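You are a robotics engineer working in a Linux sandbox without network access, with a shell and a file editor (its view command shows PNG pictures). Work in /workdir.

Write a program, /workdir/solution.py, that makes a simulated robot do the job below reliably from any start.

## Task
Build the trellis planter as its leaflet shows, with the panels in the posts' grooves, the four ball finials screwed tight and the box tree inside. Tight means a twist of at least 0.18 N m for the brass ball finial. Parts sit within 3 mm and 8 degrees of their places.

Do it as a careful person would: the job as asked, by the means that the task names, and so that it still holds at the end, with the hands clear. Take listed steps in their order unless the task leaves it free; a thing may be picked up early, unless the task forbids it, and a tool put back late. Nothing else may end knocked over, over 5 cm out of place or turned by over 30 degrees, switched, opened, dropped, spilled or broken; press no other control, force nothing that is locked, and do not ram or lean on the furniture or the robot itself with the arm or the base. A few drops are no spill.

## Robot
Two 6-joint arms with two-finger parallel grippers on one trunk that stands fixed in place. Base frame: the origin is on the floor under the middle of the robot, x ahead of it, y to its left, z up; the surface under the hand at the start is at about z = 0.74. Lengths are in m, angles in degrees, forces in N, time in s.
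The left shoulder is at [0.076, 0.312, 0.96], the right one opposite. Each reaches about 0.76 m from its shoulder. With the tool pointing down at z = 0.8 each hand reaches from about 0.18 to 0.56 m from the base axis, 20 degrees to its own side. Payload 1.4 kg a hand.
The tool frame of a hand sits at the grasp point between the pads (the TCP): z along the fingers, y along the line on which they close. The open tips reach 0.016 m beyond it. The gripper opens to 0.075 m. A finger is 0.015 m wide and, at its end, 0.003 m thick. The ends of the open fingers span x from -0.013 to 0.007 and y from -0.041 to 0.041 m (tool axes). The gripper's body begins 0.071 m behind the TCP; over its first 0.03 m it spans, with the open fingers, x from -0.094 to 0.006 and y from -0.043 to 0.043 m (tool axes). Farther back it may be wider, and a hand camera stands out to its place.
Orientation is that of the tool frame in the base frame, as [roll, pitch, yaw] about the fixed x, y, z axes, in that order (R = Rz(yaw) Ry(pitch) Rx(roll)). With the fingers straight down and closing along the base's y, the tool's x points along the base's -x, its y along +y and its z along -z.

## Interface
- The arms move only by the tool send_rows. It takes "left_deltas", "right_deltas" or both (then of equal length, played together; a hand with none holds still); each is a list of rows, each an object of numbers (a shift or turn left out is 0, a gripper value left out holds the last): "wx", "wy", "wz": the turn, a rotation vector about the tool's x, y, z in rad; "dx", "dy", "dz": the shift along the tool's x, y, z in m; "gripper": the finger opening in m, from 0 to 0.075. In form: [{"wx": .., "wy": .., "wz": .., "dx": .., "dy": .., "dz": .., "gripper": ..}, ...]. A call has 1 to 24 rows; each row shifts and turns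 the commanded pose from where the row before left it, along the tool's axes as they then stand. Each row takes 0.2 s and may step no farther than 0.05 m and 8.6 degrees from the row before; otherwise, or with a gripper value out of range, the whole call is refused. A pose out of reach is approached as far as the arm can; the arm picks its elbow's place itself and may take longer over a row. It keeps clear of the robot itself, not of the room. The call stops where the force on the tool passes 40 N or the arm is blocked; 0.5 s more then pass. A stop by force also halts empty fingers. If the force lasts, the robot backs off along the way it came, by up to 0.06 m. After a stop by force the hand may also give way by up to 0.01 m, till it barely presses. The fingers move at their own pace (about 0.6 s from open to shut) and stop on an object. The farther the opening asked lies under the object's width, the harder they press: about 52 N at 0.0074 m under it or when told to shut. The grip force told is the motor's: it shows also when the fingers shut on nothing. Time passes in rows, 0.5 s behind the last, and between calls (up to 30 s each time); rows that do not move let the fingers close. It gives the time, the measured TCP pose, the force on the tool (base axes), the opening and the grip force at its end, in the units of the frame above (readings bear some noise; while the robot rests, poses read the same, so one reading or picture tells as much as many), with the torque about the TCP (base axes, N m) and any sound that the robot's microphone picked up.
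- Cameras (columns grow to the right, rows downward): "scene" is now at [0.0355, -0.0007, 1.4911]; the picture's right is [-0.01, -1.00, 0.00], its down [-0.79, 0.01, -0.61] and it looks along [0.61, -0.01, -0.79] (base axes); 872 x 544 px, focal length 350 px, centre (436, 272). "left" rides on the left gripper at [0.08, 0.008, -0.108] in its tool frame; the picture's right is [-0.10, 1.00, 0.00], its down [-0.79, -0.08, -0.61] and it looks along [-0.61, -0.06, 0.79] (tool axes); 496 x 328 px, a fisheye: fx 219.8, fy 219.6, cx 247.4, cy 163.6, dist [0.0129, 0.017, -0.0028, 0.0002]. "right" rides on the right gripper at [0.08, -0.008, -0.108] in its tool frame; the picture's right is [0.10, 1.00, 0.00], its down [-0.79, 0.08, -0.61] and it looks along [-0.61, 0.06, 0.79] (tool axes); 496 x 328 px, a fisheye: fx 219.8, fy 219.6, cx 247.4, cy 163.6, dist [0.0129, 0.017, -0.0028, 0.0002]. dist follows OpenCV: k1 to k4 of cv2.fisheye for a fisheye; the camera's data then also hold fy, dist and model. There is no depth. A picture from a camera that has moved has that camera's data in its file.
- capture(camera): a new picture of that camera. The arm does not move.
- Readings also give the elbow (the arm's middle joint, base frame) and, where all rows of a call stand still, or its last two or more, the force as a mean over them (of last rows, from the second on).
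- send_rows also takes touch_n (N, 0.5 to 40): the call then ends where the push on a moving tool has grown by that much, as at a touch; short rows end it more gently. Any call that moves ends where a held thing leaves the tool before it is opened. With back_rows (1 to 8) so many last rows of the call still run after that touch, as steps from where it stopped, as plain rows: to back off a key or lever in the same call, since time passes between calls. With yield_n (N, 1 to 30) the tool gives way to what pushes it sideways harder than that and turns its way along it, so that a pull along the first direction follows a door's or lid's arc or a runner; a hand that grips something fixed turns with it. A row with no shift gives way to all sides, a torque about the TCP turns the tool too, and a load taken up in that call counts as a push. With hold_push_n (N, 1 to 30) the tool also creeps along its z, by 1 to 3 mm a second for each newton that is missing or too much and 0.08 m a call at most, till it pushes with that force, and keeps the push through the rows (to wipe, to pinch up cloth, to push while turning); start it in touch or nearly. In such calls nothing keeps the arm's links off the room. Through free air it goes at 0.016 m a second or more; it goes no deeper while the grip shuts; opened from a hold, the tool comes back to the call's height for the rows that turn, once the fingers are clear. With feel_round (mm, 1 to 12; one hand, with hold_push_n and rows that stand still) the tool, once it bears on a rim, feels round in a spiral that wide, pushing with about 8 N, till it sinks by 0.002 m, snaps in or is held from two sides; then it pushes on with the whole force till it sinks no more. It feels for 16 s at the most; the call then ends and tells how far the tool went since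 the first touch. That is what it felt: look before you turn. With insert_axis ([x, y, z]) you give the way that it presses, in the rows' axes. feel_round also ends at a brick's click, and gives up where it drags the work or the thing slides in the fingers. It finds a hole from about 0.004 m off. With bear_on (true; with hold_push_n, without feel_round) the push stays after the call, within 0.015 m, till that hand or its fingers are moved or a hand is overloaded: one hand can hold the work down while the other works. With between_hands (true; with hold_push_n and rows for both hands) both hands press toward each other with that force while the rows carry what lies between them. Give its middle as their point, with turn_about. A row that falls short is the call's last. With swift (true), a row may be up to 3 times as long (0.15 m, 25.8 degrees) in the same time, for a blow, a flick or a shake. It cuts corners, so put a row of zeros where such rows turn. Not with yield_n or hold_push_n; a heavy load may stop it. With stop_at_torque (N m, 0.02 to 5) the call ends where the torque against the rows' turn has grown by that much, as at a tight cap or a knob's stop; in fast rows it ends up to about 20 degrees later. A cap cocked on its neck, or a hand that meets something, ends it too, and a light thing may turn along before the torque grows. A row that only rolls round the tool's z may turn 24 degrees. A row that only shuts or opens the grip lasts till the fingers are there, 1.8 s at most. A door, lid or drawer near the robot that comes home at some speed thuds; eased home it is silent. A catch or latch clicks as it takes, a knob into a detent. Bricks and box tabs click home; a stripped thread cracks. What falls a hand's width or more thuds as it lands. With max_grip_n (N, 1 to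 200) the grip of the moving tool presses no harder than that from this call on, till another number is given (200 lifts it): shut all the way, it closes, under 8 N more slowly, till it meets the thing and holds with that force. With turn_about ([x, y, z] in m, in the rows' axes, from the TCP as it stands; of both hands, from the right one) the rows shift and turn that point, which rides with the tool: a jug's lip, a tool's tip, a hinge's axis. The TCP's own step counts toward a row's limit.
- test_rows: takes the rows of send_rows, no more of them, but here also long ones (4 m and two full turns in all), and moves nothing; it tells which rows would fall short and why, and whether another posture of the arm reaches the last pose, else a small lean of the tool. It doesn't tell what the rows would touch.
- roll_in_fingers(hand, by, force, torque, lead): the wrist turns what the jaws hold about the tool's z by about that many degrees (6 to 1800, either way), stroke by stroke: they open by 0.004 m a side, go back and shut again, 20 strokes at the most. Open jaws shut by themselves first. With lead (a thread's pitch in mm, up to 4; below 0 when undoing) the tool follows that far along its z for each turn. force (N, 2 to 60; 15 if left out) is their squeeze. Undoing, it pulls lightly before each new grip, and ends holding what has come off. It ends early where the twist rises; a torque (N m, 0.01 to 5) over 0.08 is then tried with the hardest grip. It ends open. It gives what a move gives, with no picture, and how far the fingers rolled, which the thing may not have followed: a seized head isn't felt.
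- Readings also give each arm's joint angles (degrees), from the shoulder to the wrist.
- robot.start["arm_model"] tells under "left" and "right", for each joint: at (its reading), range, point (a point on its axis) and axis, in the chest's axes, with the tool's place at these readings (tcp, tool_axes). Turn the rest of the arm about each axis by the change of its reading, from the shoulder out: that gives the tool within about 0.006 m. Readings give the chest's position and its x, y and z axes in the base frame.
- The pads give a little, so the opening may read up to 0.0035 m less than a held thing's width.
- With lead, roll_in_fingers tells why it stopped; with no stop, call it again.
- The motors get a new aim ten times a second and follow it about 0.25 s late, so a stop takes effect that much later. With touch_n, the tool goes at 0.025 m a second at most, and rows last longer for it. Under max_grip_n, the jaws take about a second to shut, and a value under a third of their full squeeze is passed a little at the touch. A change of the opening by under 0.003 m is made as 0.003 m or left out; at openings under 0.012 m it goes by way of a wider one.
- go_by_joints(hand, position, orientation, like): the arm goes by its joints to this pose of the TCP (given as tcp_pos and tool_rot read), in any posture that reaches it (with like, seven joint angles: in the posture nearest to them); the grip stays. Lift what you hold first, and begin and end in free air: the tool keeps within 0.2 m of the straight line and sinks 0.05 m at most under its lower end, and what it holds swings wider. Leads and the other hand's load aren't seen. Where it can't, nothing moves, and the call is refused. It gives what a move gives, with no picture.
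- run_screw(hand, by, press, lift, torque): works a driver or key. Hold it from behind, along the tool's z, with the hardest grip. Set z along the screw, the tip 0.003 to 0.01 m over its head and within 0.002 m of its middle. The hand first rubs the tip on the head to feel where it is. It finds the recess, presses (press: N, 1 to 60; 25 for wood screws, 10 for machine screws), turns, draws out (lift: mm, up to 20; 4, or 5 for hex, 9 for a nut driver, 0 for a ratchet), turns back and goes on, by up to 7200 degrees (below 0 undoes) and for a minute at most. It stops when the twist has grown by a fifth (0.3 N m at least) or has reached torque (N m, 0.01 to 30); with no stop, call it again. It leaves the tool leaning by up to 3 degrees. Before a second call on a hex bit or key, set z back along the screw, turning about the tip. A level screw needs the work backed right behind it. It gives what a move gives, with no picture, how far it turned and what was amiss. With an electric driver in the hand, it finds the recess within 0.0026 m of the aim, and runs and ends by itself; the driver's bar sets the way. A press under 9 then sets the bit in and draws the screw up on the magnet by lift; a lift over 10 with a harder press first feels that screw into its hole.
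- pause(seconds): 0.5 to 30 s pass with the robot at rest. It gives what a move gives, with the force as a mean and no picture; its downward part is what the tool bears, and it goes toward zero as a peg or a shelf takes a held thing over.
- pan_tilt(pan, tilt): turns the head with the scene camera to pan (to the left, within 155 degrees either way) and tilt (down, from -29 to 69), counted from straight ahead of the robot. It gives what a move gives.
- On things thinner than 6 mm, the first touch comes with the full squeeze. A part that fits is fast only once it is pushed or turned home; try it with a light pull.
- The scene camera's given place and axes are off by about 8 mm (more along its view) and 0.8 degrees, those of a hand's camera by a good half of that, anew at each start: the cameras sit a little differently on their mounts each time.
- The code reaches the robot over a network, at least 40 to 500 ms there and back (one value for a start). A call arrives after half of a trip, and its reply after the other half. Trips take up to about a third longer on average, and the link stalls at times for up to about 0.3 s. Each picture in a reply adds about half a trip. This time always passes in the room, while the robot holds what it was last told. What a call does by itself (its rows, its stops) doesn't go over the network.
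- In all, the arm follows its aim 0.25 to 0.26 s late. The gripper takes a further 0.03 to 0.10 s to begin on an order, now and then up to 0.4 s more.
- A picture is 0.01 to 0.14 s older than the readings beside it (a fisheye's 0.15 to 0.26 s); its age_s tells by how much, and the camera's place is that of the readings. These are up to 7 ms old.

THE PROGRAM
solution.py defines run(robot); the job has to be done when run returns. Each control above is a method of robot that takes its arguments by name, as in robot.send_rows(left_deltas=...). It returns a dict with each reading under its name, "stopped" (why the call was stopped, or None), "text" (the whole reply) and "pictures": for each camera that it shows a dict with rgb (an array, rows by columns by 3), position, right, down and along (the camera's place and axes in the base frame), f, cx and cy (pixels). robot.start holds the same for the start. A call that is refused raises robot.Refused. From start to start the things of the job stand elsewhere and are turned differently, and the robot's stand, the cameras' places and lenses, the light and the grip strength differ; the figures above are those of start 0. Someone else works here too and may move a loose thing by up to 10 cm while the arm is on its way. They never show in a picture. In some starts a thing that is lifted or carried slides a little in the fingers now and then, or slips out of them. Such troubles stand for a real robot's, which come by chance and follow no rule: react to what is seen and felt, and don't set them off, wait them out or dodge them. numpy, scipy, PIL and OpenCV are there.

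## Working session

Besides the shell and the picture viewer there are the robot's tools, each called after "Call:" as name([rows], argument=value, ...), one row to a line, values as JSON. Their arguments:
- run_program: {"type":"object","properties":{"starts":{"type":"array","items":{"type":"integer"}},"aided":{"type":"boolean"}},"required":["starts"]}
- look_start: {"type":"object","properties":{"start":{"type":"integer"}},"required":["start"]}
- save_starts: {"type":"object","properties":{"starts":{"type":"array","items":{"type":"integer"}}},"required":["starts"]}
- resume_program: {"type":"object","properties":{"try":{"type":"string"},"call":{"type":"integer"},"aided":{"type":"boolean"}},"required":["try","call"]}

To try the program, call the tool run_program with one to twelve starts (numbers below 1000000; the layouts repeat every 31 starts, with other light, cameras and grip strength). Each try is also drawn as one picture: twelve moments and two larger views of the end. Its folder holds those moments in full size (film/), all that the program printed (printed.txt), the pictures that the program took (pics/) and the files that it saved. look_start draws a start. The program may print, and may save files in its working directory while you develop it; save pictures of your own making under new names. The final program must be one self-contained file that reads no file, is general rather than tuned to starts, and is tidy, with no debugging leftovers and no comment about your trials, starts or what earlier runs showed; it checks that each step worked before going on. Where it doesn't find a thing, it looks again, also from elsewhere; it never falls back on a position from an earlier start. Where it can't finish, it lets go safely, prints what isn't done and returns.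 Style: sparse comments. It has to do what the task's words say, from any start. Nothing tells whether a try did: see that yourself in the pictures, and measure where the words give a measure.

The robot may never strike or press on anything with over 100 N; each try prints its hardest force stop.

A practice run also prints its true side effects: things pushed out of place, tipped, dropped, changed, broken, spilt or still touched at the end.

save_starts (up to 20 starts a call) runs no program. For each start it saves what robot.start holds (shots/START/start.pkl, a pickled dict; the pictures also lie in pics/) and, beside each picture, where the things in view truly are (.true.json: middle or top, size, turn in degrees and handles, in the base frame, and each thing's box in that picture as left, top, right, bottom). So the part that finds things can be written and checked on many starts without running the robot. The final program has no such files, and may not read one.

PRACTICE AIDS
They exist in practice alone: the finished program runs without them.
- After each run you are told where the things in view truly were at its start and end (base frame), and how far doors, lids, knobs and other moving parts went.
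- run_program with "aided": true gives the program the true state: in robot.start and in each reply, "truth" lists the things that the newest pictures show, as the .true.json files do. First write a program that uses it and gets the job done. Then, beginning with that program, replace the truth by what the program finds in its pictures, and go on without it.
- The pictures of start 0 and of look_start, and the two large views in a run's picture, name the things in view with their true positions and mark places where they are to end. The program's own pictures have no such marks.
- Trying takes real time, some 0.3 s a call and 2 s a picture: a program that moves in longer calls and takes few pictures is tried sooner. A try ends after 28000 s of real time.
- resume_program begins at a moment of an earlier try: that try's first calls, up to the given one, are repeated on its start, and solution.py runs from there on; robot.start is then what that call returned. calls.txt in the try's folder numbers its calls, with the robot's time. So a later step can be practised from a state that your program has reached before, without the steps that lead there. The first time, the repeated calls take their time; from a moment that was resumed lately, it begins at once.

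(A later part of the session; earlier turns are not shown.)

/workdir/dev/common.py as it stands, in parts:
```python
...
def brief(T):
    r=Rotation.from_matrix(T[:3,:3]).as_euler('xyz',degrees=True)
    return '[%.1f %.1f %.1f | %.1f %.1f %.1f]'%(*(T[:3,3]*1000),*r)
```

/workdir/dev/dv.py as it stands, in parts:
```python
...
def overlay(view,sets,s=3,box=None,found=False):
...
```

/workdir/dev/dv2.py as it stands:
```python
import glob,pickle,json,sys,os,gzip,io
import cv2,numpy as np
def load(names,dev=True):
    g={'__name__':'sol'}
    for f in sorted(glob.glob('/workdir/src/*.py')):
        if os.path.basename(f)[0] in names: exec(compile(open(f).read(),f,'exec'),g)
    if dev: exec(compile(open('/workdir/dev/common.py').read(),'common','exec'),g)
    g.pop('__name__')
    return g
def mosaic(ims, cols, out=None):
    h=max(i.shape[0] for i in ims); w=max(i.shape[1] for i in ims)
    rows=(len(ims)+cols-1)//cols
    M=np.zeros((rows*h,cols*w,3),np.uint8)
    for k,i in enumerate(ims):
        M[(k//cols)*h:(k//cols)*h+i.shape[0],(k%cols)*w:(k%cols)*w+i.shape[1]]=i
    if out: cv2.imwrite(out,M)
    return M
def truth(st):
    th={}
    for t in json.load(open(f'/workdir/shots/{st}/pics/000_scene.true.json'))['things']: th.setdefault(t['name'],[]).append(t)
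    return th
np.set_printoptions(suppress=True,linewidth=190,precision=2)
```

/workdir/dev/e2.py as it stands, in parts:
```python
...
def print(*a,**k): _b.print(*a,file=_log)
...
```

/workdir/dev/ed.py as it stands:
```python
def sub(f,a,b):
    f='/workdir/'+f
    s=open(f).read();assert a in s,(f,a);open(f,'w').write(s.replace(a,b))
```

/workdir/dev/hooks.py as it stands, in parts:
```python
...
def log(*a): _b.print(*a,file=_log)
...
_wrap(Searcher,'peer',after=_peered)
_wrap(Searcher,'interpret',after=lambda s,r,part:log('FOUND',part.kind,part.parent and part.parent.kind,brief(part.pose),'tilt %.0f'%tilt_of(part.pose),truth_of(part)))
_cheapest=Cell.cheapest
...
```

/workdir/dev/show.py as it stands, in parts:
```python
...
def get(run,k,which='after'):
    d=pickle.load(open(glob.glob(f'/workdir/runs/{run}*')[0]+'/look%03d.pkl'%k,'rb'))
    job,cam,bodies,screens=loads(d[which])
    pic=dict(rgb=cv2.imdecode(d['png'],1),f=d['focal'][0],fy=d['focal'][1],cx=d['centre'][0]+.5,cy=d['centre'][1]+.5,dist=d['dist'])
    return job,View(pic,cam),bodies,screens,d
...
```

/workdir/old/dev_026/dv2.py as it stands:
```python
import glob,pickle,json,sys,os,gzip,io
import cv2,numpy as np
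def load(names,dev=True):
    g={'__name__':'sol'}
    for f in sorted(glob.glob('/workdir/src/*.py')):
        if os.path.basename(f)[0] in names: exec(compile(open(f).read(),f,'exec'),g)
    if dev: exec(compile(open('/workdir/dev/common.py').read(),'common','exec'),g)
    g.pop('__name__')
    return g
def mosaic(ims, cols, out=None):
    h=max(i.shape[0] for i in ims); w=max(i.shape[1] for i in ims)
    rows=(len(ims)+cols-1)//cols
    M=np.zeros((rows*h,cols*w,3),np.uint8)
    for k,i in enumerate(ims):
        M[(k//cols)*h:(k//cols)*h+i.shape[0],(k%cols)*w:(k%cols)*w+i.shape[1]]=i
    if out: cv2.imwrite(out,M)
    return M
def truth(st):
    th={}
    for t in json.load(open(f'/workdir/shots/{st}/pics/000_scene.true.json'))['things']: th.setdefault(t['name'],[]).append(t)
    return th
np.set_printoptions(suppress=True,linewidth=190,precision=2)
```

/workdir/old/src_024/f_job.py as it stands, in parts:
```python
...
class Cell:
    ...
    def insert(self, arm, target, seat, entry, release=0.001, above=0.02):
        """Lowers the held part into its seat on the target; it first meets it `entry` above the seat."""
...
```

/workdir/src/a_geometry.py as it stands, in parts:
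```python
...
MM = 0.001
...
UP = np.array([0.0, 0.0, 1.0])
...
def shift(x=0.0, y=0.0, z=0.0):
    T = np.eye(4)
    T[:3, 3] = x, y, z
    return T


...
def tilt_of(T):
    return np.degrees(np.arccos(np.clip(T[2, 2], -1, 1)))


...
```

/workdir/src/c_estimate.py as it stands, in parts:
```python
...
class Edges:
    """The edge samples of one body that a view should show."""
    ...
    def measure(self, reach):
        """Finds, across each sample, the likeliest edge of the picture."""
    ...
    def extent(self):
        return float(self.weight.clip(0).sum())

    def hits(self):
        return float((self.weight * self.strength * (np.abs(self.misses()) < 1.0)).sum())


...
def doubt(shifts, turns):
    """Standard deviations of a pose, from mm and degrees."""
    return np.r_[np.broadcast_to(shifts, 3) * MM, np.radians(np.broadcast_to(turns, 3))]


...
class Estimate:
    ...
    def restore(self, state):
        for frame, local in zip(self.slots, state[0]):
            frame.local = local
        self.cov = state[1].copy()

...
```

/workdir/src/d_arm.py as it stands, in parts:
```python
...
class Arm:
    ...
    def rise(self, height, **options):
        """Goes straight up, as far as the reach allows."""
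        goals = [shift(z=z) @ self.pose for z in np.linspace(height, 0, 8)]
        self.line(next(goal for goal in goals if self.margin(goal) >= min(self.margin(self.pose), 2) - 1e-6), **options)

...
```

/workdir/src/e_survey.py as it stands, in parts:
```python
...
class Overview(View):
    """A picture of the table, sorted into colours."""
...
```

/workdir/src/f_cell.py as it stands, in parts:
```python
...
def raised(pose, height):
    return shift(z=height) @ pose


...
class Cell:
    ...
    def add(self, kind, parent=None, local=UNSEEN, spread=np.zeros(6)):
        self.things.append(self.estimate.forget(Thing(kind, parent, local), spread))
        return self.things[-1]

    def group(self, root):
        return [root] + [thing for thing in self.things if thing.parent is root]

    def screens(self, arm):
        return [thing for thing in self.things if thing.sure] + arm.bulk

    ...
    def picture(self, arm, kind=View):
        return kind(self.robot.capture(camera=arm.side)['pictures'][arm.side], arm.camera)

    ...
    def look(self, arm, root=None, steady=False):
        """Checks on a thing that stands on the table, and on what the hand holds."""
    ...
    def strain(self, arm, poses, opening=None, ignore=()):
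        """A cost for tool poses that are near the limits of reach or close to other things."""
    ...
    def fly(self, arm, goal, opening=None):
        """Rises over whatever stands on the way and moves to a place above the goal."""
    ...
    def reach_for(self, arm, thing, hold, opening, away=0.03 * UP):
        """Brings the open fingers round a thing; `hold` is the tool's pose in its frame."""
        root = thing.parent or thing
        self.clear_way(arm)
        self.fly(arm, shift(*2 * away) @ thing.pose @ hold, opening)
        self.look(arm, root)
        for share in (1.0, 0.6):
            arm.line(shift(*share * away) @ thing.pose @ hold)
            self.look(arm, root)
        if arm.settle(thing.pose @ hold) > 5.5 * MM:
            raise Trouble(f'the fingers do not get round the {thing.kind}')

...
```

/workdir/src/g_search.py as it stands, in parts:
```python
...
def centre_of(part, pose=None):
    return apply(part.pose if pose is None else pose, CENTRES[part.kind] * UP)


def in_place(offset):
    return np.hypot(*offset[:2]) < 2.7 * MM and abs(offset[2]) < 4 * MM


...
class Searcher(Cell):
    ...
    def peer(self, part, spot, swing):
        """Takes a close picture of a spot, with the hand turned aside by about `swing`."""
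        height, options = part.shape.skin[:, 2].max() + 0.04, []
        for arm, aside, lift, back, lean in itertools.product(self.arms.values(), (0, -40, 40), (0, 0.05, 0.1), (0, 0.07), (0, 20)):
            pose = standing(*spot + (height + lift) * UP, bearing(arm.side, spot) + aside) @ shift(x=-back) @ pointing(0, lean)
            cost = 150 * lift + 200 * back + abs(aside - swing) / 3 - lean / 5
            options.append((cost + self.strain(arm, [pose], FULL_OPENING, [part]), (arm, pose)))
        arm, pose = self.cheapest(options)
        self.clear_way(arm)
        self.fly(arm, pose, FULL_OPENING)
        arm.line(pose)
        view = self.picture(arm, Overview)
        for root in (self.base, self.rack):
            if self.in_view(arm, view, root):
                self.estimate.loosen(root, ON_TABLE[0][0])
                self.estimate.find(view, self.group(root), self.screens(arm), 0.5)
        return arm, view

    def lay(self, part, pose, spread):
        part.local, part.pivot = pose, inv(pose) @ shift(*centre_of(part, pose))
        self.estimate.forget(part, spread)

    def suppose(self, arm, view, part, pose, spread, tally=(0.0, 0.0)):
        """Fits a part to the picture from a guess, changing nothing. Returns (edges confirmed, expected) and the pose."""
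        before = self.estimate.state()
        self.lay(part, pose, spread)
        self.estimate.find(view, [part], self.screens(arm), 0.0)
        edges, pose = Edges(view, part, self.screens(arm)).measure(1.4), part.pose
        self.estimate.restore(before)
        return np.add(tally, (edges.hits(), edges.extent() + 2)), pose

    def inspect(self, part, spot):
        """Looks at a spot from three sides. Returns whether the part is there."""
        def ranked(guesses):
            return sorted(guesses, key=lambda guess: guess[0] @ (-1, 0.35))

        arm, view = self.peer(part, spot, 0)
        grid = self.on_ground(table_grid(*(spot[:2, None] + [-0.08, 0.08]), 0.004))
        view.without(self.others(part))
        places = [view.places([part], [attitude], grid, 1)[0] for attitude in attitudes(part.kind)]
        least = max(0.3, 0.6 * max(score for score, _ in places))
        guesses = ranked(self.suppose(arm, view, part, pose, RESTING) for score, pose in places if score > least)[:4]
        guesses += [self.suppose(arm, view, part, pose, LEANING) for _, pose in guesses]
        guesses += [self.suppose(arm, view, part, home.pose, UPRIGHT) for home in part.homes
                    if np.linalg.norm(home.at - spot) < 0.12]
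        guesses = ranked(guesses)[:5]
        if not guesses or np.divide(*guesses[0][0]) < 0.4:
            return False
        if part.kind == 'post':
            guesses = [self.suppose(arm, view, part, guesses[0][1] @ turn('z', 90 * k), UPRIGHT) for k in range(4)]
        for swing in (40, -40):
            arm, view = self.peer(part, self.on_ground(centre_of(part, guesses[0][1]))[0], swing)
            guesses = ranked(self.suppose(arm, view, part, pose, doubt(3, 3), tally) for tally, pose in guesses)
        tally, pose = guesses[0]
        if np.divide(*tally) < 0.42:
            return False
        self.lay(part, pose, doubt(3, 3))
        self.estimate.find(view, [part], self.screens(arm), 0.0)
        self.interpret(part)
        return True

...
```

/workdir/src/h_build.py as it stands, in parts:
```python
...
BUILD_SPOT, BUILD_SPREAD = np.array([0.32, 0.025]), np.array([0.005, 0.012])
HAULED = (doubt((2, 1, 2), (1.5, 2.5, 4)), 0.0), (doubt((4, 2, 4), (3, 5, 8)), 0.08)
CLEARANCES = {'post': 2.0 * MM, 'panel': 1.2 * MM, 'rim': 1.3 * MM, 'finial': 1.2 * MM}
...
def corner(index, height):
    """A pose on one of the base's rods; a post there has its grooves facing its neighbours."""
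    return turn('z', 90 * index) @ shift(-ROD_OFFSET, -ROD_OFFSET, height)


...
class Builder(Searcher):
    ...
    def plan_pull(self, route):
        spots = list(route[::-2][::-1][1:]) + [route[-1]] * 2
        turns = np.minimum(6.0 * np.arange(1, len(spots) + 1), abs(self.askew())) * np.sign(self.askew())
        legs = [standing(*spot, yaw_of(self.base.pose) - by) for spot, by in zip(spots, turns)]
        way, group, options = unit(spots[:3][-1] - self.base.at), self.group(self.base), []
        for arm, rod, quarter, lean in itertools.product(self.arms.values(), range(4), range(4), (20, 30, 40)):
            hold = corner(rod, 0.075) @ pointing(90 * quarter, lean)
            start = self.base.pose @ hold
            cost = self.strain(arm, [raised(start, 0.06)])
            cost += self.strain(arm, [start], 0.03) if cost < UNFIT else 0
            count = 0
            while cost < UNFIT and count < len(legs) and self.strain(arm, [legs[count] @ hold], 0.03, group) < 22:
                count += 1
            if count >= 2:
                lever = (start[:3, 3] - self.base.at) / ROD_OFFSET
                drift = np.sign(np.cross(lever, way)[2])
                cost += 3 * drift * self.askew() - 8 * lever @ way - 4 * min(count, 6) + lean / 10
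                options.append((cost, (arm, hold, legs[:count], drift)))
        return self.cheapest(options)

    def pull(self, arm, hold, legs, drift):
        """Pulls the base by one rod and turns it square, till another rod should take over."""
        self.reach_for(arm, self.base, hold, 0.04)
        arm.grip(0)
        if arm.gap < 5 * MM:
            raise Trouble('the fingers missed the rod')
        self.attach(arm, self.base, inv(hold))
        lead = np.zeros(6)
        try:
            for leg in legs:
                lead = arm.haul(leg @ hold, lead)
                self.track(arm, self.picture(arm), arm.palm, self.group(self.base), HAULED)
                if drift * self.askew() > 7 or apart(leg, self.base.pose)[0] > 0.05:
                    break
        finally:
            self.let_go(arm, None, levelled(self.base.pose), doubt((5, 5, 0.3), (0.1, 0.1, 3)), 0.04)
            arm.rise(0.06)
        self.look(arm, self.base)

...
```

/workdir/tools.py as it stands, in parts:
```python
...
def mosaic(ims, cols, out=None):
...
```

```bash
cd /workdir && grep -n -B12 -A22 'TROUBLE slide_base' runs/028_start44/log.txt | cut -c1-200 | head -70; echo; grep -B10 -A3 'TROUBLE slide_base' runs/028_start54/log.txt | cut -c1-200
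```

```text
20-   look 14 call 28 base 0.86 moved [-8.   1.4 -7.9] [0.3 5.2 1.1] (0.4s)
21-   look 15 call 31 base 0.86 moved [4.3 1.2 2.5] [-0.1 -2.2  1.3] (0.3s)
22-   look 16 call 34 base 0.82 moved [3.5 1.1 1.8] [-0.4 -1.3  1.7] (0.3s)
23-   look 17 call 34 base 0.82 moved [0. 0. 0.] [0. 0. 0.] (0.6s)
24-   look 18 call 37 base 0.81 moved [2.5 1.7 1.1] [-0.9 -0.2  2.7] (0.3s)
25-   look 19 call 37 base 0.81 moved [0. 0. 0.] [0. 0. 0.] (0.6s)
26-   look 20 call 41 base 0.86 moved [ 0.4 -0.1 -0.3] [ 0.   0.4 -0.1] (0.3s)
27-cost -54 of 43
28-pull right [-56.0 -56.0 75.0 | -180.0 20.0 -90.0] 6 -1.0 [441.3 6.3 740.0 | -0.0 0.0 8.9]
29-   look 21 call 47 base 0.76 moved [11.  -0.2 -9.6] [-0.6  1.4  1.3] (0.4s)
30-   !! 48 send_rows stopped in row 5 (right hand): the force on the tool passed its limit at 40 N (the readings are from after the stop); the commanded pose is now the measured one ['stops so far: 1
31-   !! 49 go_by_joints None ['stops so far: 1, the hardest at 40 N']
32:TROUBLE slide_base/4 the arm was stopped on its way call 49
33-Traceback (most recent call last):
34-  File "solution.py", line 1254, in reach_for
35-    arm.line(shift(*share * away) @ thing.pose @ hold)
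36-    ~~~~~~~~^^^^^^^^^^^^^^^^^^^^^^^^^^^^^^^^^^^^^^^^^^
37-  File "solution.py", line 934, in line
38-    return self.follow([q for q, _ in solved], **options)
39-           ~~~~~~~~~~~^^^^^^^^^^^^^^^^^^^^^^^^^^^^^^^^^^^
40-  File "solution.py", line 2086, in _follow2
41-    try: return _follow(self,path,**k)
42-                ~~~~~~~^^^^^^^^^^^^^^^
43-  File "solution.py", line 917, in follow
44-    raise Trouble('the arm was stopped on its way')
45-<run_path>.Trouble: the arm was stopped on its way
46-gaps [0.0406, 0.0403] q [array([-39.,   4., 100.,  76.,  90., -12.]), array([ 34.,  29.,  88.,  55.,  72., -64.])] truth [('ate base', [0.456, 0.016, 0.807], -81.0, 0), ('ner post', [0.482, 0.177, 
47-== regroup/4 call 49 t 74 real 130
48-   !! 50 send_rows None ['stops so far: 1, the hardest at 40 N']
49-   !! 51 send_rows None ['stops so far: 1, the hardest at 40 N']
50-   !! 52 send_rows None ['stops so far: 1, the hardest at 40 N']
51-   !! 53 send_rows None ['stops so far: 1, the hardest at 40 N']
52-   !! 54 send_rows None ['stops so far: 1, the hardest at 40 N']
53-   !! 55 pan_tilt None ['stops so far: 1, the hardest at 40 N']
54-   look 22 call 56 base 0.94 moved [3.3 3.  0.3] [-0.   0.1  1.8] (0.3s)

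   look 15 call 33 base 0.79 moved [0. 0. 0.] [0. 0. 0.] (0.6s)
   look 16 call 36 base 0.38 moved [0. 0. 0.] [0. 0. 0.] (0.3s)
   look 17 call 36 base 0.83 moved [17.4 26.4 -0.1] [-0.4  0.2 23. ] (0.7s)
   look 18 call 40 base 0.83 moved [-0.2  0.5 -2.1] [0.1 0.1 0.1] (0.3s)
cost -97 of 32
pull right [-56.0 -56.0 75.0 | -180.0 30.0 -90.0] 8 -1.0 [497.6 53.6 739.9 | -0.0 -0.0 24.5]
   look 19 call 46 base 0.81 moved [ 4.9 11.1  8.4] [ 0.9 -1.4  1.6] (0.4s)
   look 20 call 48 base 0.80 moved [ 0.4  4.5 -1.4] [ 0.1 -0.3  0.6] (0.2s)
   look 21 call 50 base 0.81 moved [-0.1  0.7 -1.1] [0. 0. 0.] (0.2s)
settled right [  8.5 -43.5  24.2] q [ 29.  53.  59.  74.  60. -84.]
TROUBLE slide_base/4 the fingers do not get round the base call 51
Traceback (most recent call last):
  File "solution.py", line 1701, in slide_base
    self.pull(*self.plan_pull(route))
```

View /workdir/runs/028_start44/film.png

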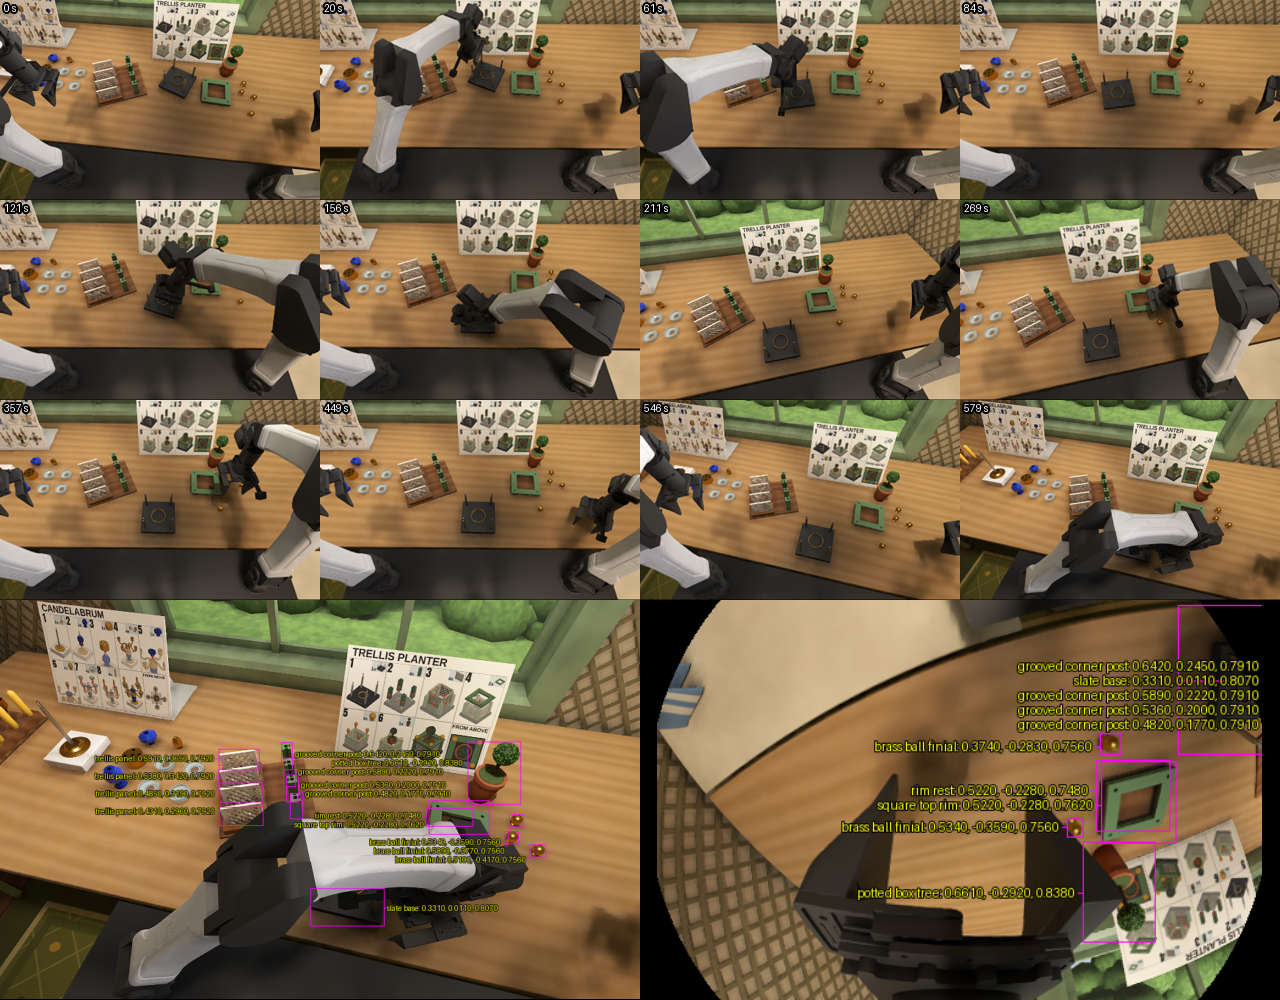

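```bash
cd /workdir && sed -n 1,32p runs/028_start44/log.txt | cut -c1-200; echo; sed -n 1,45p runs/028_start54/log.txt | cut -c1-250; sed -n 44,54p runs/028_start54/calls.txt | cut -c1-200; cd dev; python show.py 028_start44 20 21 22 -s 1.2 -c 2; cp ../v/a.png ../v/b.png; python show.py 028_start54 18 19 20 21 -s 1.2
```

```text
SCENARIO finial 0.3
== prepare/4 call 0 t 0 real 0
   look 1 call 2 finger 0.96 moved [ 1.6  0.5 -6.1] [-0.1 -0.1 -0. ] (0.3s)
   look 2 call 4 finger 0.95 moved [ 0.1 -0.2 -0.1] [-0.1 -0.1 -0.3] (0.0s)
   look 3 call 6 finger 0.94 moved [-0.1 -0.   0.1] [-0. -0. -0.] (0.0s)
   look 4 call 8 finger 0.92 moved [-6.1  2.2 -0.8] [ 0.1 -0.2 -0.2] (0.3s)
   look 5 call 10 finger 0.97 moved [-0.  -0.1  0.1] [-0.  -0.1 -0.1] (0.0s)
   look 6 call 12 finger 0.96 moved [-0.1  0.   0.1] [-0. -0.  0.] (0.0s)
   look 7 call 14 base 0.94 moved [-1.5 -1.9  4.7] [0.2 0.3 2.8] (0.3s)
   look 8 call 14 panel+post+rack 0.98 moved [-4.4 -1.1  4.7] [ 0.3  0.3 -1.3] (0.4s)
   look 9 call 14 rim 0.94 moved [ 7.5 -4.1  0.9] [-0.1 -0.  -1.5] (0.1s)
   look 10 call 14 tree 0.94 moved [-4.1 -2.   0.1] [-0.  0.  0.] (0.1s)
== slide_base/4 call 14 t 8 real 24
cost -98 of 17
pull left [-56.0 56.0 75.0 | 180.0 30.0 180.0] 6 1.0 [557.4 -40.7 739.9 | -0.0 0.0 -24.2]
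   look 11 call 17 base 0.91 moved [18.1  7.3 12.2] [ 1.8 -3.1 -1. ] (0.6s)
   look 12 call 19 base 0.89 moved [ 0.  -0.6  1.1] [ 0.  -0.4  0.3] (0.2s)
   look 13 call 21 base 0.89 moved [-0.2 -0.3  0.3] [ 0.  -0.1 -0.2] (0.2s)
settled left [ 1.4 -0.2  0.2] q [30. 49. 75. 26. 93.  6.]
   look 14 call 28 base 0.86 moved [-8.   1.4 -7.9] [0.3 5.2 1.1] (0.4s)
   look 15 call 31 base 0.86 moved [4.3 1.2 2.5] [-0.1 -2.2  1.3] (0.3s)
   look 16 call 34 base 0.82 moved [3.5 1.1 1.8] [-0.4 -1.3  1.7] (0.3s)
   look 17 call 34 base 0.82 moved [0. 0. 0.] [0. 0. 0.] (0.6s)
   look 18 call 37 base 0.81 moved [2.5 1.7 1.1] [-0.9 -0.2  2.7] (0.3s)
   look 19 call 37 base 0.81 moved [0. 0. 0.] [0. 0. 0.] (0.6s)
   look 20 call 41 base 0.86 moved [ 0.4 -0.1 -0.3] [ 0.   0.4 -0.1] (0.3s)
cost -54 of 43
pull right [-56.0 -56.0 75.0 | -180.0 20.0 -90.0] 6 -1.0 [441.3 6.3 740.0 | -0.0 0.0 8.9]
   look 21 call 47 base 0.76 moved [11.  -0.2 -9.6] [-0.6  1.4  1.3] (0.4s)
   !! 48 send_rows stopped in row 5 (right hand): the force on the tool passed its limit at 40 N (the readings are from after the stop); the commanded pose is now the measured one ['stops so far: 1, t
   !! 49 go_by_joints None ['stops so far: 1, the hardest at 40 N']
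TROUBLE slide_base/4 the arm was stopped on its way call 49

SCENARIO finial 0.3
== prepare/4 call 0 t 0 real 0
   look 1 call 5 finger 0.93 moved [1.4 1.5 1.8] [-0.1  0.2 -0. ] (0.3s)
   look 2 call 7 finger 0.95 moved [ 0.  -0.1  0. ] [-0.1  0.  -0.1] (0.0s)
   look 3 call 9 finger 0.95 moved [0. 0. 0.] [-0.  0. -0.] (0.0s)
   look 4 call 13 finger 0.97 moved [ 2.8  1.8 -2.2] [-0.3 -0.1  0.1] (0.3s)
   look 5 call 15 finger 0.94 moved [ 0.  -0.1  0.1] [-0.1 -0.  -0.1] (0.0s)
   look 6 call 17 finger 0.90 moved [-0.  0. -0.] [-0.  0. -0.] (0.0s)
   look 7 call 19 base 0.94 moved [-3.   2.5  0.1] [ 0.1  0.4 -4.8] (0.2s)
   look 8 call 19 panel+post+rack 0.85 moved [-0.6 -8.6  2.3] [0.4 0.1 2.8] (0.5s)
   look 9 call 19 rim 0.91 moved [7.3 2.2 0.1] [-0.   0.  -0.4] (0.1s)
   look 10 call 19 tree 0.92 moved [-8.1  4.1 -0.1] [-0.  0. -0.] (0.1s)
== slide_base/4 call 19 t 22 real 48
cost -66 of 20
pull left [-56.0 56.0 75.0 | 180.0 20.0 90.0] 8 1.0 [544.7 18.1 740.0 | -0.0 0.0 -13.5]
   look 11 call 22 base 0.86 moved [  2.7 -10.4   2.5] [-0.9  0.1 -1.1] (0.5s)
   look 12 call 24 base 0.84 moved [-1.  -0.  -1.1] [-0.4 -0.1  0. ] (0.2s)
   look 13 call 26 base 0.83 moved [ 0.6 -0.  -0.4] [-0. -0.  0.] (0.2s)
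settled left [-0.8  0.7 -2.1] q [ 24.  57.  58.  62.  70. -79.]
   look 14 call 33 base 0.80 moved [1.1 0.5 1.5] [-0.2  0.9  1.9] (0.3s)
   look 15 call 33 base 0.79 moved [0. 0. 0.] [0. 0. 0.] (0.6s)
   look 16 call 36 base 0.38 moved [0. 0. 0.] [0. 0. 0.] (0.3s)
   look 17 call 36 base 0.83 moved [17.4 26.4 -0.1] [-0.4  0.2 23. ] (0.7s)
   look 18 call 40 base 0.83 moved [-0.2  0.5 -2.1] [0.1 0.1 0.1] (0.3s)
cost -97 of 32
pull right [-56.0 -56.0 75.0 | -180.0 30.0 -90.0] 8 -1.0 [497.6 53.6 739.9 | -0.0 -0.0 24.5]
   look 19 call 46 base 0.81 moved [ 4.9 11.1  8.4] [ 0.9 -1.4  1.6] (0.4s)
   look 20 call 48 base 0.80 moved [ 0.4  4.5 -1.4] [ 0.1 -0.3  0.6] (0.2s)
   look 21 call 50 base 0.81 moved [-0.1  0.7 -1.1] [0. 0. 0.] (0.2s)
settled right [  8.5 -43.5  24.2] q [ 29.  53.  59.  74.  60. -84.]
TROUBLE slide_base/4 the fingers do not get round the base call 51
Traceback (most recent call last):
  File "solution.py", line 1701, in slide_base
    self.pull(*self.plan_pull(route))
    ~~~~~~~~~^^^^^^^^^^^^^^^^^^^^^^^^
  File "solution.py", line 2056, in g
    r=f(self,*a,**k)
  File "solution.py", line 1678, in pull
    self.reach_for(arm, self.base, hold, 0.04)
    ~~~~~~~~~~~~~~^^^^^^^^^^^^^^^^^^^^^^^^^^^^
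  File "solution.py", line 1257, in reach_for
    raise Trouble(f'the fingers do not get round the {thing.kind}')
<run_path>.Trouble: the fingers do not get round the base
gaps [0.0404, 0.0382] q [array([-37.,   4., 101.,  75.,  90., -13.]), array([ 29.,  53.,  59.,  74.,  60., -84.])] truth [('ate base', [0.495, 0.054, 0.807], -65.0, 0), ('ner post', [0.337, 0.297, 0.791], -111.0, 0), ('is panel', [0.384, 0.418, 0.792
== regroup/4 call 51 t 92 real 163
44 81.3 s send_rows
45 83.0 s send_rows
46 83.2 s capture
47 86.3 s send_rows
48 86.5 s capture
49 89.3 s send_rows
50 89.5 s capture
51 92.2 s send_rows
52 93.3 s send_rows
53 94.4 s send_rows
54 96.9 s send_rows
```

View /workdir/v/b.png

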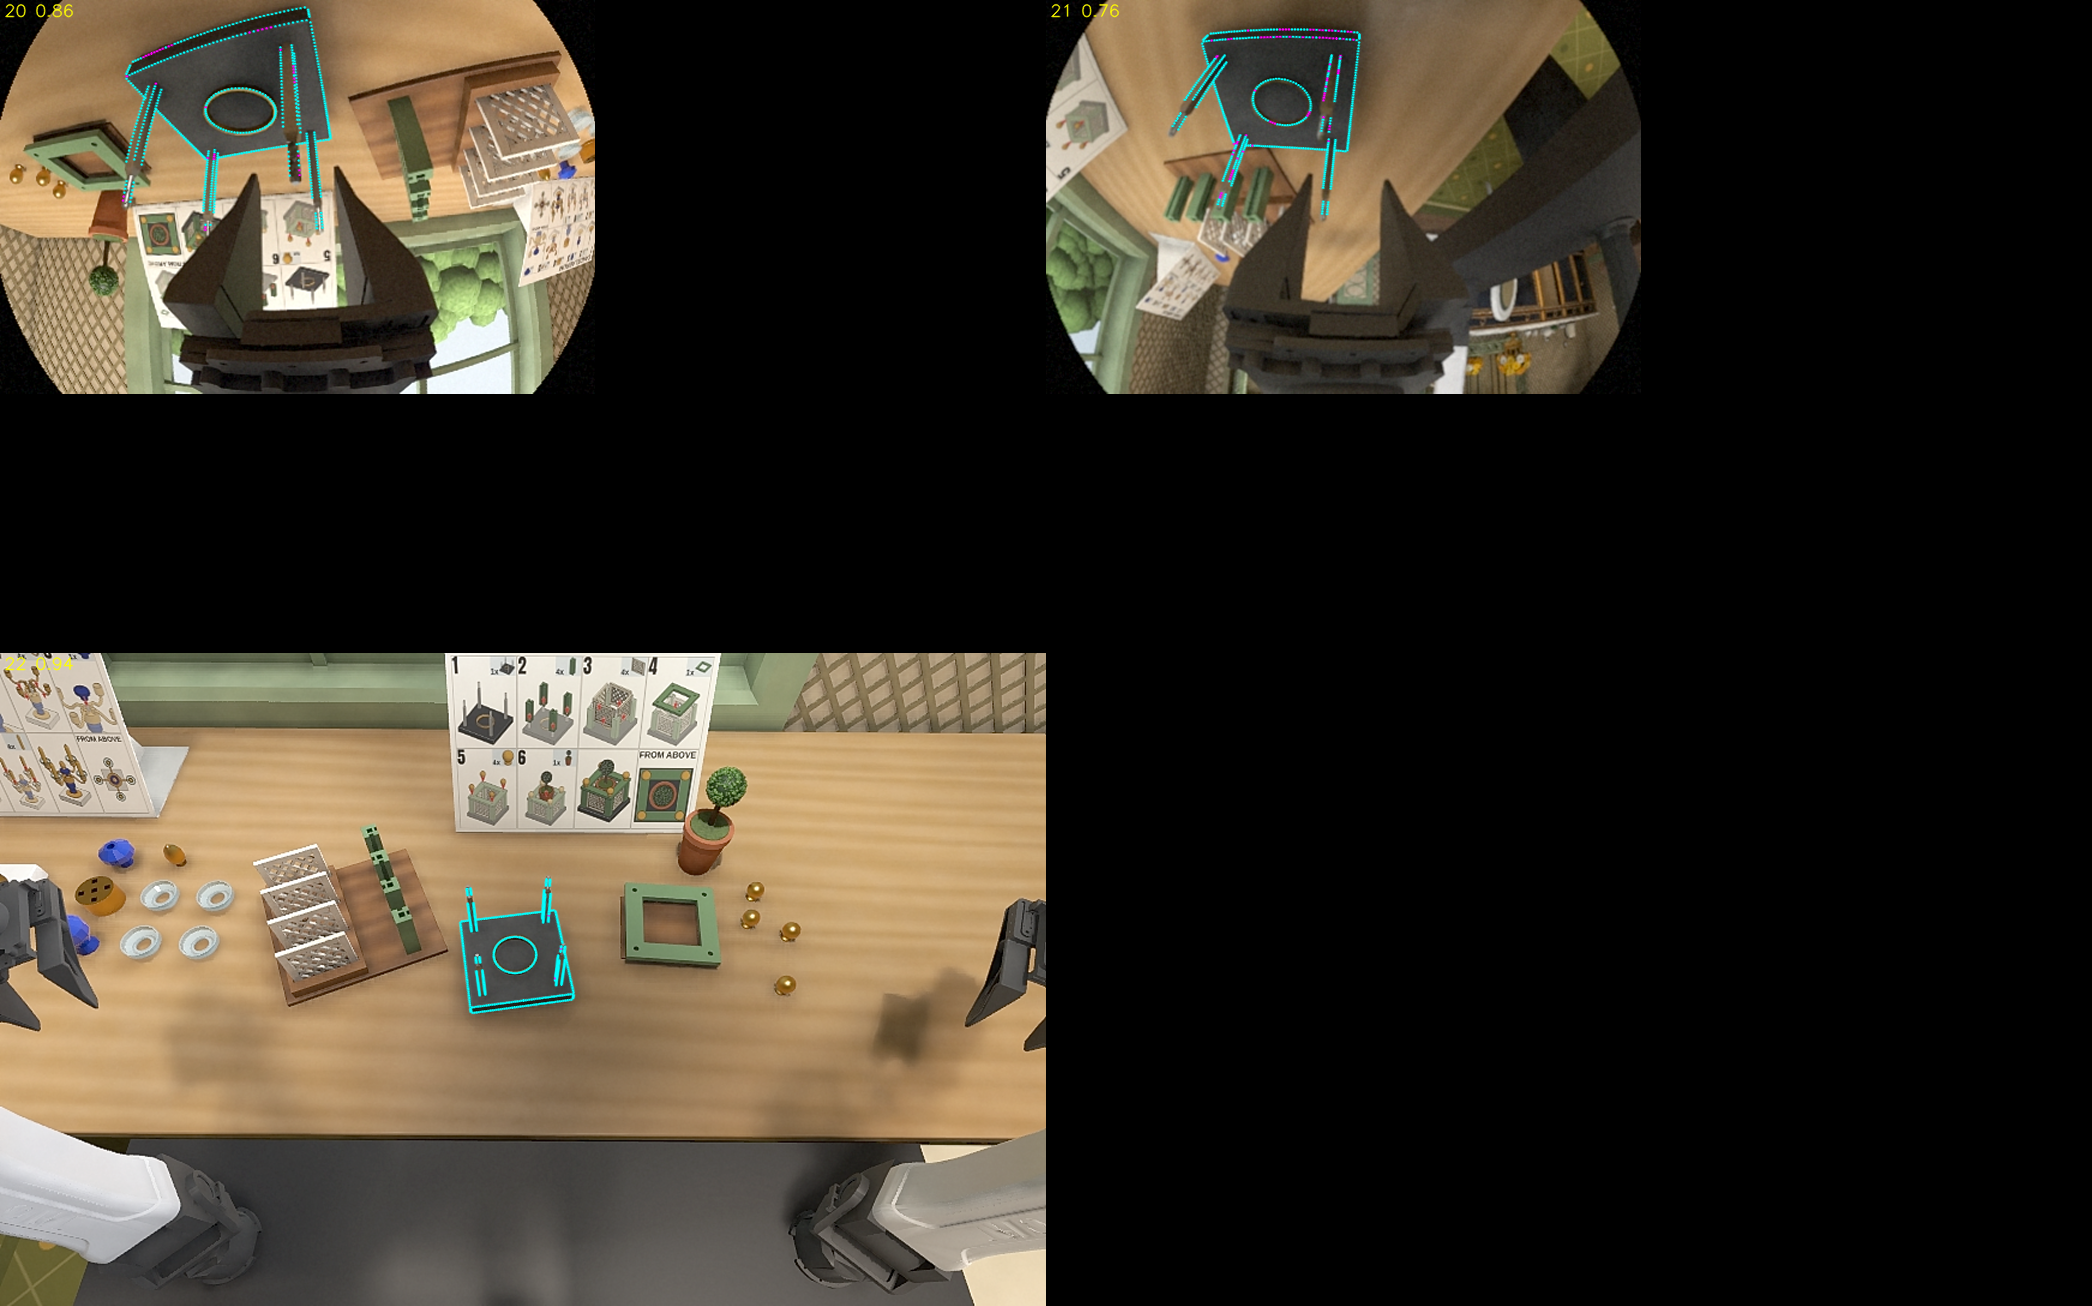

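View /workdir/v/a.png

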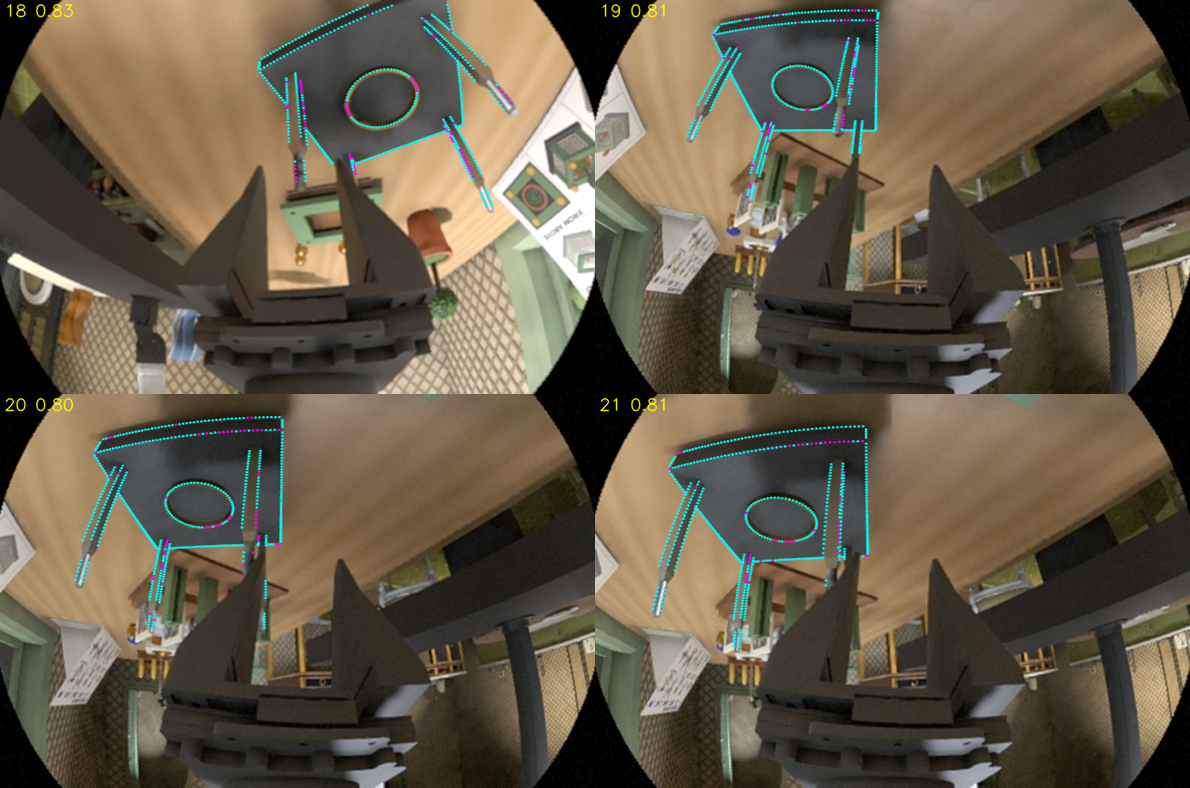

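```bash
cd /workdir && cat dev/ed.py && python - <<'EOF'
import sys;sys.path.insert(0,'dev')
from ed import sub
sub('src/f_cell.py',"self.fly(arm, shift(*2 * away) @ thing.pose @ hold, opening)","self.fly(arm, shift(*away + 0.03 * UP) @ thing.pose @ hold, opening)")
sub('src/h_build.py',"self.reach_for(arm, self.base, hold, 0.04)","self.reach_for(arm, self.base, hold, 0.04, ABOVE_RODS * UP)")
sub('src/h_build.py',"cost = self.strain(arm, [raised(start, 0.06)])","cost = self.strain(arm, [raised(start, ABOVE_RODS)])")
sub('src/h_build.py',"            arm.rise(0.06)\n        self.look(arm, self.base)","            arm.rise(ABOVE_RODS)\n        self.look(arm, self.base)")
sub('src/h_build.py',"hold = corner(rod, 0.075) @","hold = corner(rod, ROD_GRIP) @")
sub('src/h_build.py',"HAULED = (","ROD_GRIP, ABOVE_RODS = 75 * MM, 78 * MM\nHAULED = (")
sub('src/g_search.py',"abs(aside - swing) / 3 - lean / 5","abs(aside - swing) / 3 + (20 - lean) / 5")
sub('src/g_search.py',"""        edges, pose = Edges(view, part, self.screens(arm)).measure(1.4), part.pose
        self.estimate.restore(before)
        return np.add(tally, (edges.hits(), edges.extent() + 2)), pose
""","""        edges = Edges(view, part, self.screens(arm)).measure(1.4)
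        result = np.add(tally, (edges.hits(), edges.extent() + 2)), part.pose
        self.estimate.restore(before)
        return result
""")
sub('src/g_search.py',"""    def inspect(self, part, spot):
        \"\"\"Looks at a spot from three sides. Returns whether the part is there.\"\"\"
        def ranked(guesses):
            return sorted(guesses, key=lambda guess: guess[0] @ (-1, 0.35))

        arm, view = self.peer(part, spot, 0)
        grid""","""    def guess(self, arm, view, part, spot):
        \"\"\"The likeliest poses of a part near a spot, from one close picture.\"\"\"
        grid""")
sub('src/g_search.py',"""        guesses = ranked(guesses)[:5]
        if not guesses""","""        return ranked(guesses)[:5]

    def inspect(self, part, spot):
        \"\"\"Looks at a spot from three sides. Returns whether the part is there.\"\"\"
        arm, view = self.peer(part, spot, 0)
        guesses = self.guess(arm, view, part, spot)
        if not guesses""")
sub('src/g_search.py',"def in_place(offset):","def ranked(guesses):\n    return sorted(guesses, key=lambda guess: guess[0] @ (-1, 0.35))\n\n\ndef in_place(offset):")
EOF
cat > dev/t16.py <<'EOF'
"""t16.py run [n peers]: offline guess on recorded peers"""
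from show import *
import time,re,warnings
warnings.simplefilter('ignore')
ims=[]
for run in sys.argv[2:]:
    L=[l for l in open(glob.glob(f'/workdir/runs/{run}*')[0]+'/log.txt') if l.startswith('peer')]
    for l in L[:int(sys.argv[1])]:
        k=int(l.split()[1]);spot=np.array(re.search(r'\[(.*?)\]',l).group(1).split(),float)
        job,v,(part,),screens,d=get(run,k);arm=job.arms[l.split()[2]]
        pic=dict(rgb=v.rgb,f=v.focal[0],fy=v.focal[1],cx=v.centre[0]+.5,cy=v.centre[1]+.5,dist=v.dist)
        v=Overview(pic,v.camera);t0=time.time()
        G=job.guess(arm,v,part,spot)
        T=[t for t in d['truth'] if part.kind in t['name']];T=min(T,key=lambda t:np.linalg.norm(np.array(t['centre'])-spot)) if T else None
        print(run,k,part.kind,spot,'%.1fs'%(time.time()-t0),T and (T['centre'],T['yaw'],T['tilt']))
        for t,p in G[:3]: print('    %.2f %5.1f'%(t[0]/t[1],t@(1,-.35)),centre_of(part,p).round(3)*1000,'tilt %.0f'%tilt_of(p),brief(p))
        if G: job.lay(part,G[0][1],doubt(1,1))
        im=overlay(v,[part] if G else [],screens,1.0);cv2.putText(im,run[-2:]+' %d'%k,(4,16),0,.55,(0,255,255),1,cv2.LINE_AA);ims.append(im)
mosaic(ims,3,'/workdir/v/a.png')
EOF
cd dev && python t16.py 1 028_start{44,45,46,47,48,49,50,51,52,53,54,55}
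```

```text
def sub(f,a,b):
    f='/workdir/'+f
    s=open(f).read();assert a in s,(f,a);open(f,'w').write(s.replace(a,b))
028_start44 60 finial [ 0.37 -0.27  0.74] 5.1s ([0.374, -0.283, 0.756], -87.0, 0)
    0.74  24.1 [ 386. -275.  758.] tilt 68 [403.4 -270.8 750.3 | 9.6 67.7 -157.4]
    0.68  22.1 [ 383. -275.  760.] tilt 0 [383.0 -275.0 740.0 | -0.3 0.1 -0.0]
    0.71  21.9 [ 386. -274.  758.] tilt 68 [403.7 -272.5 750.1 | -13.1 67.0 172.2]
028_start45 54 panel [0.24 0.19 0.74] 5.2s ([0.247, 0.19, 0.743], -126.0, 90)
    0.91  69.3 [238. 189. 728.] tilt 100 [262.0 223.0 735.2 | 99.9 -1.6 -36.1]
    0.92  62.1 [239. 185. 746.] tilt 90 [204.7 210.3 745.4 | 89.7 -0.1 54.2]
    0.91  60.5 [239. 186. 745.] tilt 90 [204.9 211.1 744.9 | 90.2 -0.4 54.3]
028_start46 63 tree [0.46 0.07 0.74] 12.0s ([0.494, 0.069, 0.779], -62.0, 100)
    0.53  13.0 [433.  74. 776.] tilt 85 [492.0 63.9 770.4 | -7.6 85.0 162.7]
    0.52  12.5 [433.  73. 775.] tilt 85 [492.3 63.6 770.0 | -6.9 85.4 163.8]
    0.51  11.9 [435.  73. 776.] tilt 85 [493.7 63.4 770.1 | -6.6 84.8 164.0]
028_start47 52 tree [ 0.58 -0.27  0.74] 13.4s ([0.593, -0.29, 0.78], 53.0, 82)
    0.84  66.9 [ 576. -269.  775.] tilt 81 [528.3 -233.9 765.8 | 0.8 80.8 -35.0]
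    0.81  63.1 [ 571. -266.  775.] tilt 82 [522.5 -231.7 765.9 | -36.5 79.5 -72.3]
    0.81  62.9 [ 573. -265.  775.] tilt 81 [524.8 -230.8 765.9 | -21.9 80.6 -57.7]
028_start48 55 post [0.4  0.09 0.77] 3.4s ([0.389, 0.089, 0.778], 149.0, 90)
    0.77  18.5 [417.  79. 750.] tilt 83 [396.5 41.9 744.6 | -74.7 62.9 -15.0]
    0.77  18.5 [417.  80. 751.] tilt 83 [396.2 42.2 746.0 | -74.8 62.2 -14.9]
    0.76  18.0 [417.  79. 751.] tilt 83 [396.1 42.1 745.7 | -75.0 62.2 -15.4]
028_start49 58 tree [ 0.43 -0.    0.74] 13.8s ([0.468, 0.003, 0.783], 129.0, 103)
    0.82  62.4 [427.  -3. 791.] tilt 102 [368.8 -5.0 803.4 | 166.1 77.3 168.1]
    0.81  62.0 [427.  -2. 791.] tilt 102 [368.9 -4.2 803.9 | 158.7 76.7 160.5]
    0.81  61.7 [429.  -3. 789.] tilt 102 [370.3 -5.2 801.7 | 144.8 75.2 146.4]
028_start50 56 finial [ 0.28 -0.03  0.77] 0.2s ([0.399, -0.337, 0.756], -57.0, 0)
    0.44   3.9 [283. -24. 887.] tilt 0 [282.6 -23.5 867.8 | -0.0 0.0 45.0]
028_start51 60 finial [0.46 0.03 0.74] 4.6s ([0.466, 0.02, 0.753], -101.0, 100)
    0.71  16.8 [454.  28. 752.] tilt 67 [470.6 21.3 744.5 | 16.0 66.5 176.7]
    0.67  14.9 [454.  28. 752.] tilt 67 [470.7 21.2 744.3 | 10.4 66.8 169.8]
    0.67  14.8 [454.  28. 752.] tilt 67 [470.2 20.2 744.2 | -9.4 66.7 144.7]
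028_start52 60 post [0.29 0.08 0.77] 9.3s ([0.281, 0.074, 0.809], -97.0, 0)
    0.85  74.3 [280.  77. 809.] tilt 0 [280.0 77.2 766.1 | -0.0 -0.1 -95.2]
    0.68  56.4 [281.  78. 810.] tilt 0 [281.3 77.3 766.6 | -0.3 -0.3 -4.2]
    0.68  56.1 [280.  78. 810.] tilt 0 [280.5 77.6 766.9 | -0.4 -0.2 -4.7]
028_start53 65 finial [ 0.46 -0.35  0.74] 5.4s ([0.46, -0.347, 0.756], -105.0, 0)
    0.75  26.5 [ 458. -357.  759.] tilt 0 [457.9 -357.3 739.8 | -0.1 -0.1 0.0]
    0.76  26.1 [ 459. -357.  758.] tilt 59 [473.4 -365.1 748.5 | -17.2 57.8 132.5]
    0.74  26.0 [ 458. -357.  759.] tilt 1 [458.0 -357.8 739.7 | -1.0 -0.7 0.0]
028_start54 80 finial [ 0.36 -0.26  0.74] 5.4s ([0.359, -0.263, 0.756], -120.0, 0)
    0.82  32.2 [ 359. -268.  761.] tilt 61 [375.5 -262.7 751.1 | 6.0 60.6 -156.6]
    0.79  31.7 [ 360. -267.  760.] tilt 0 [359.6 -267.2 740.8 | 0.1 0.2 -0.1]
    0.78  31.4 [ 359. -267.  761.] tilt 0 [358.8 -267.4 741.7 | 0.1 -0.4 -0.1]
028_start55 59 finial [ 0.31 -0.15  0.74] 4.4s ([0.312, -0.15, 0.756], -73.0, 0)
    0.75  27.1 [ 310. -151.  760.] tilt 0 [310.1 -151.2 740.5 | 0.2 0.1 -0.0]
    0.75  27.0 [ 311. -151.  760.] tilt 1 [310.8 -151.0 740.4 | 0.5 0.7 -0.2]
    0.72  23.8 [ 312. -151.  759.] tilt 63 [326.7 -142.0 750.4 | 4.5 63.2 -144.1]
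```

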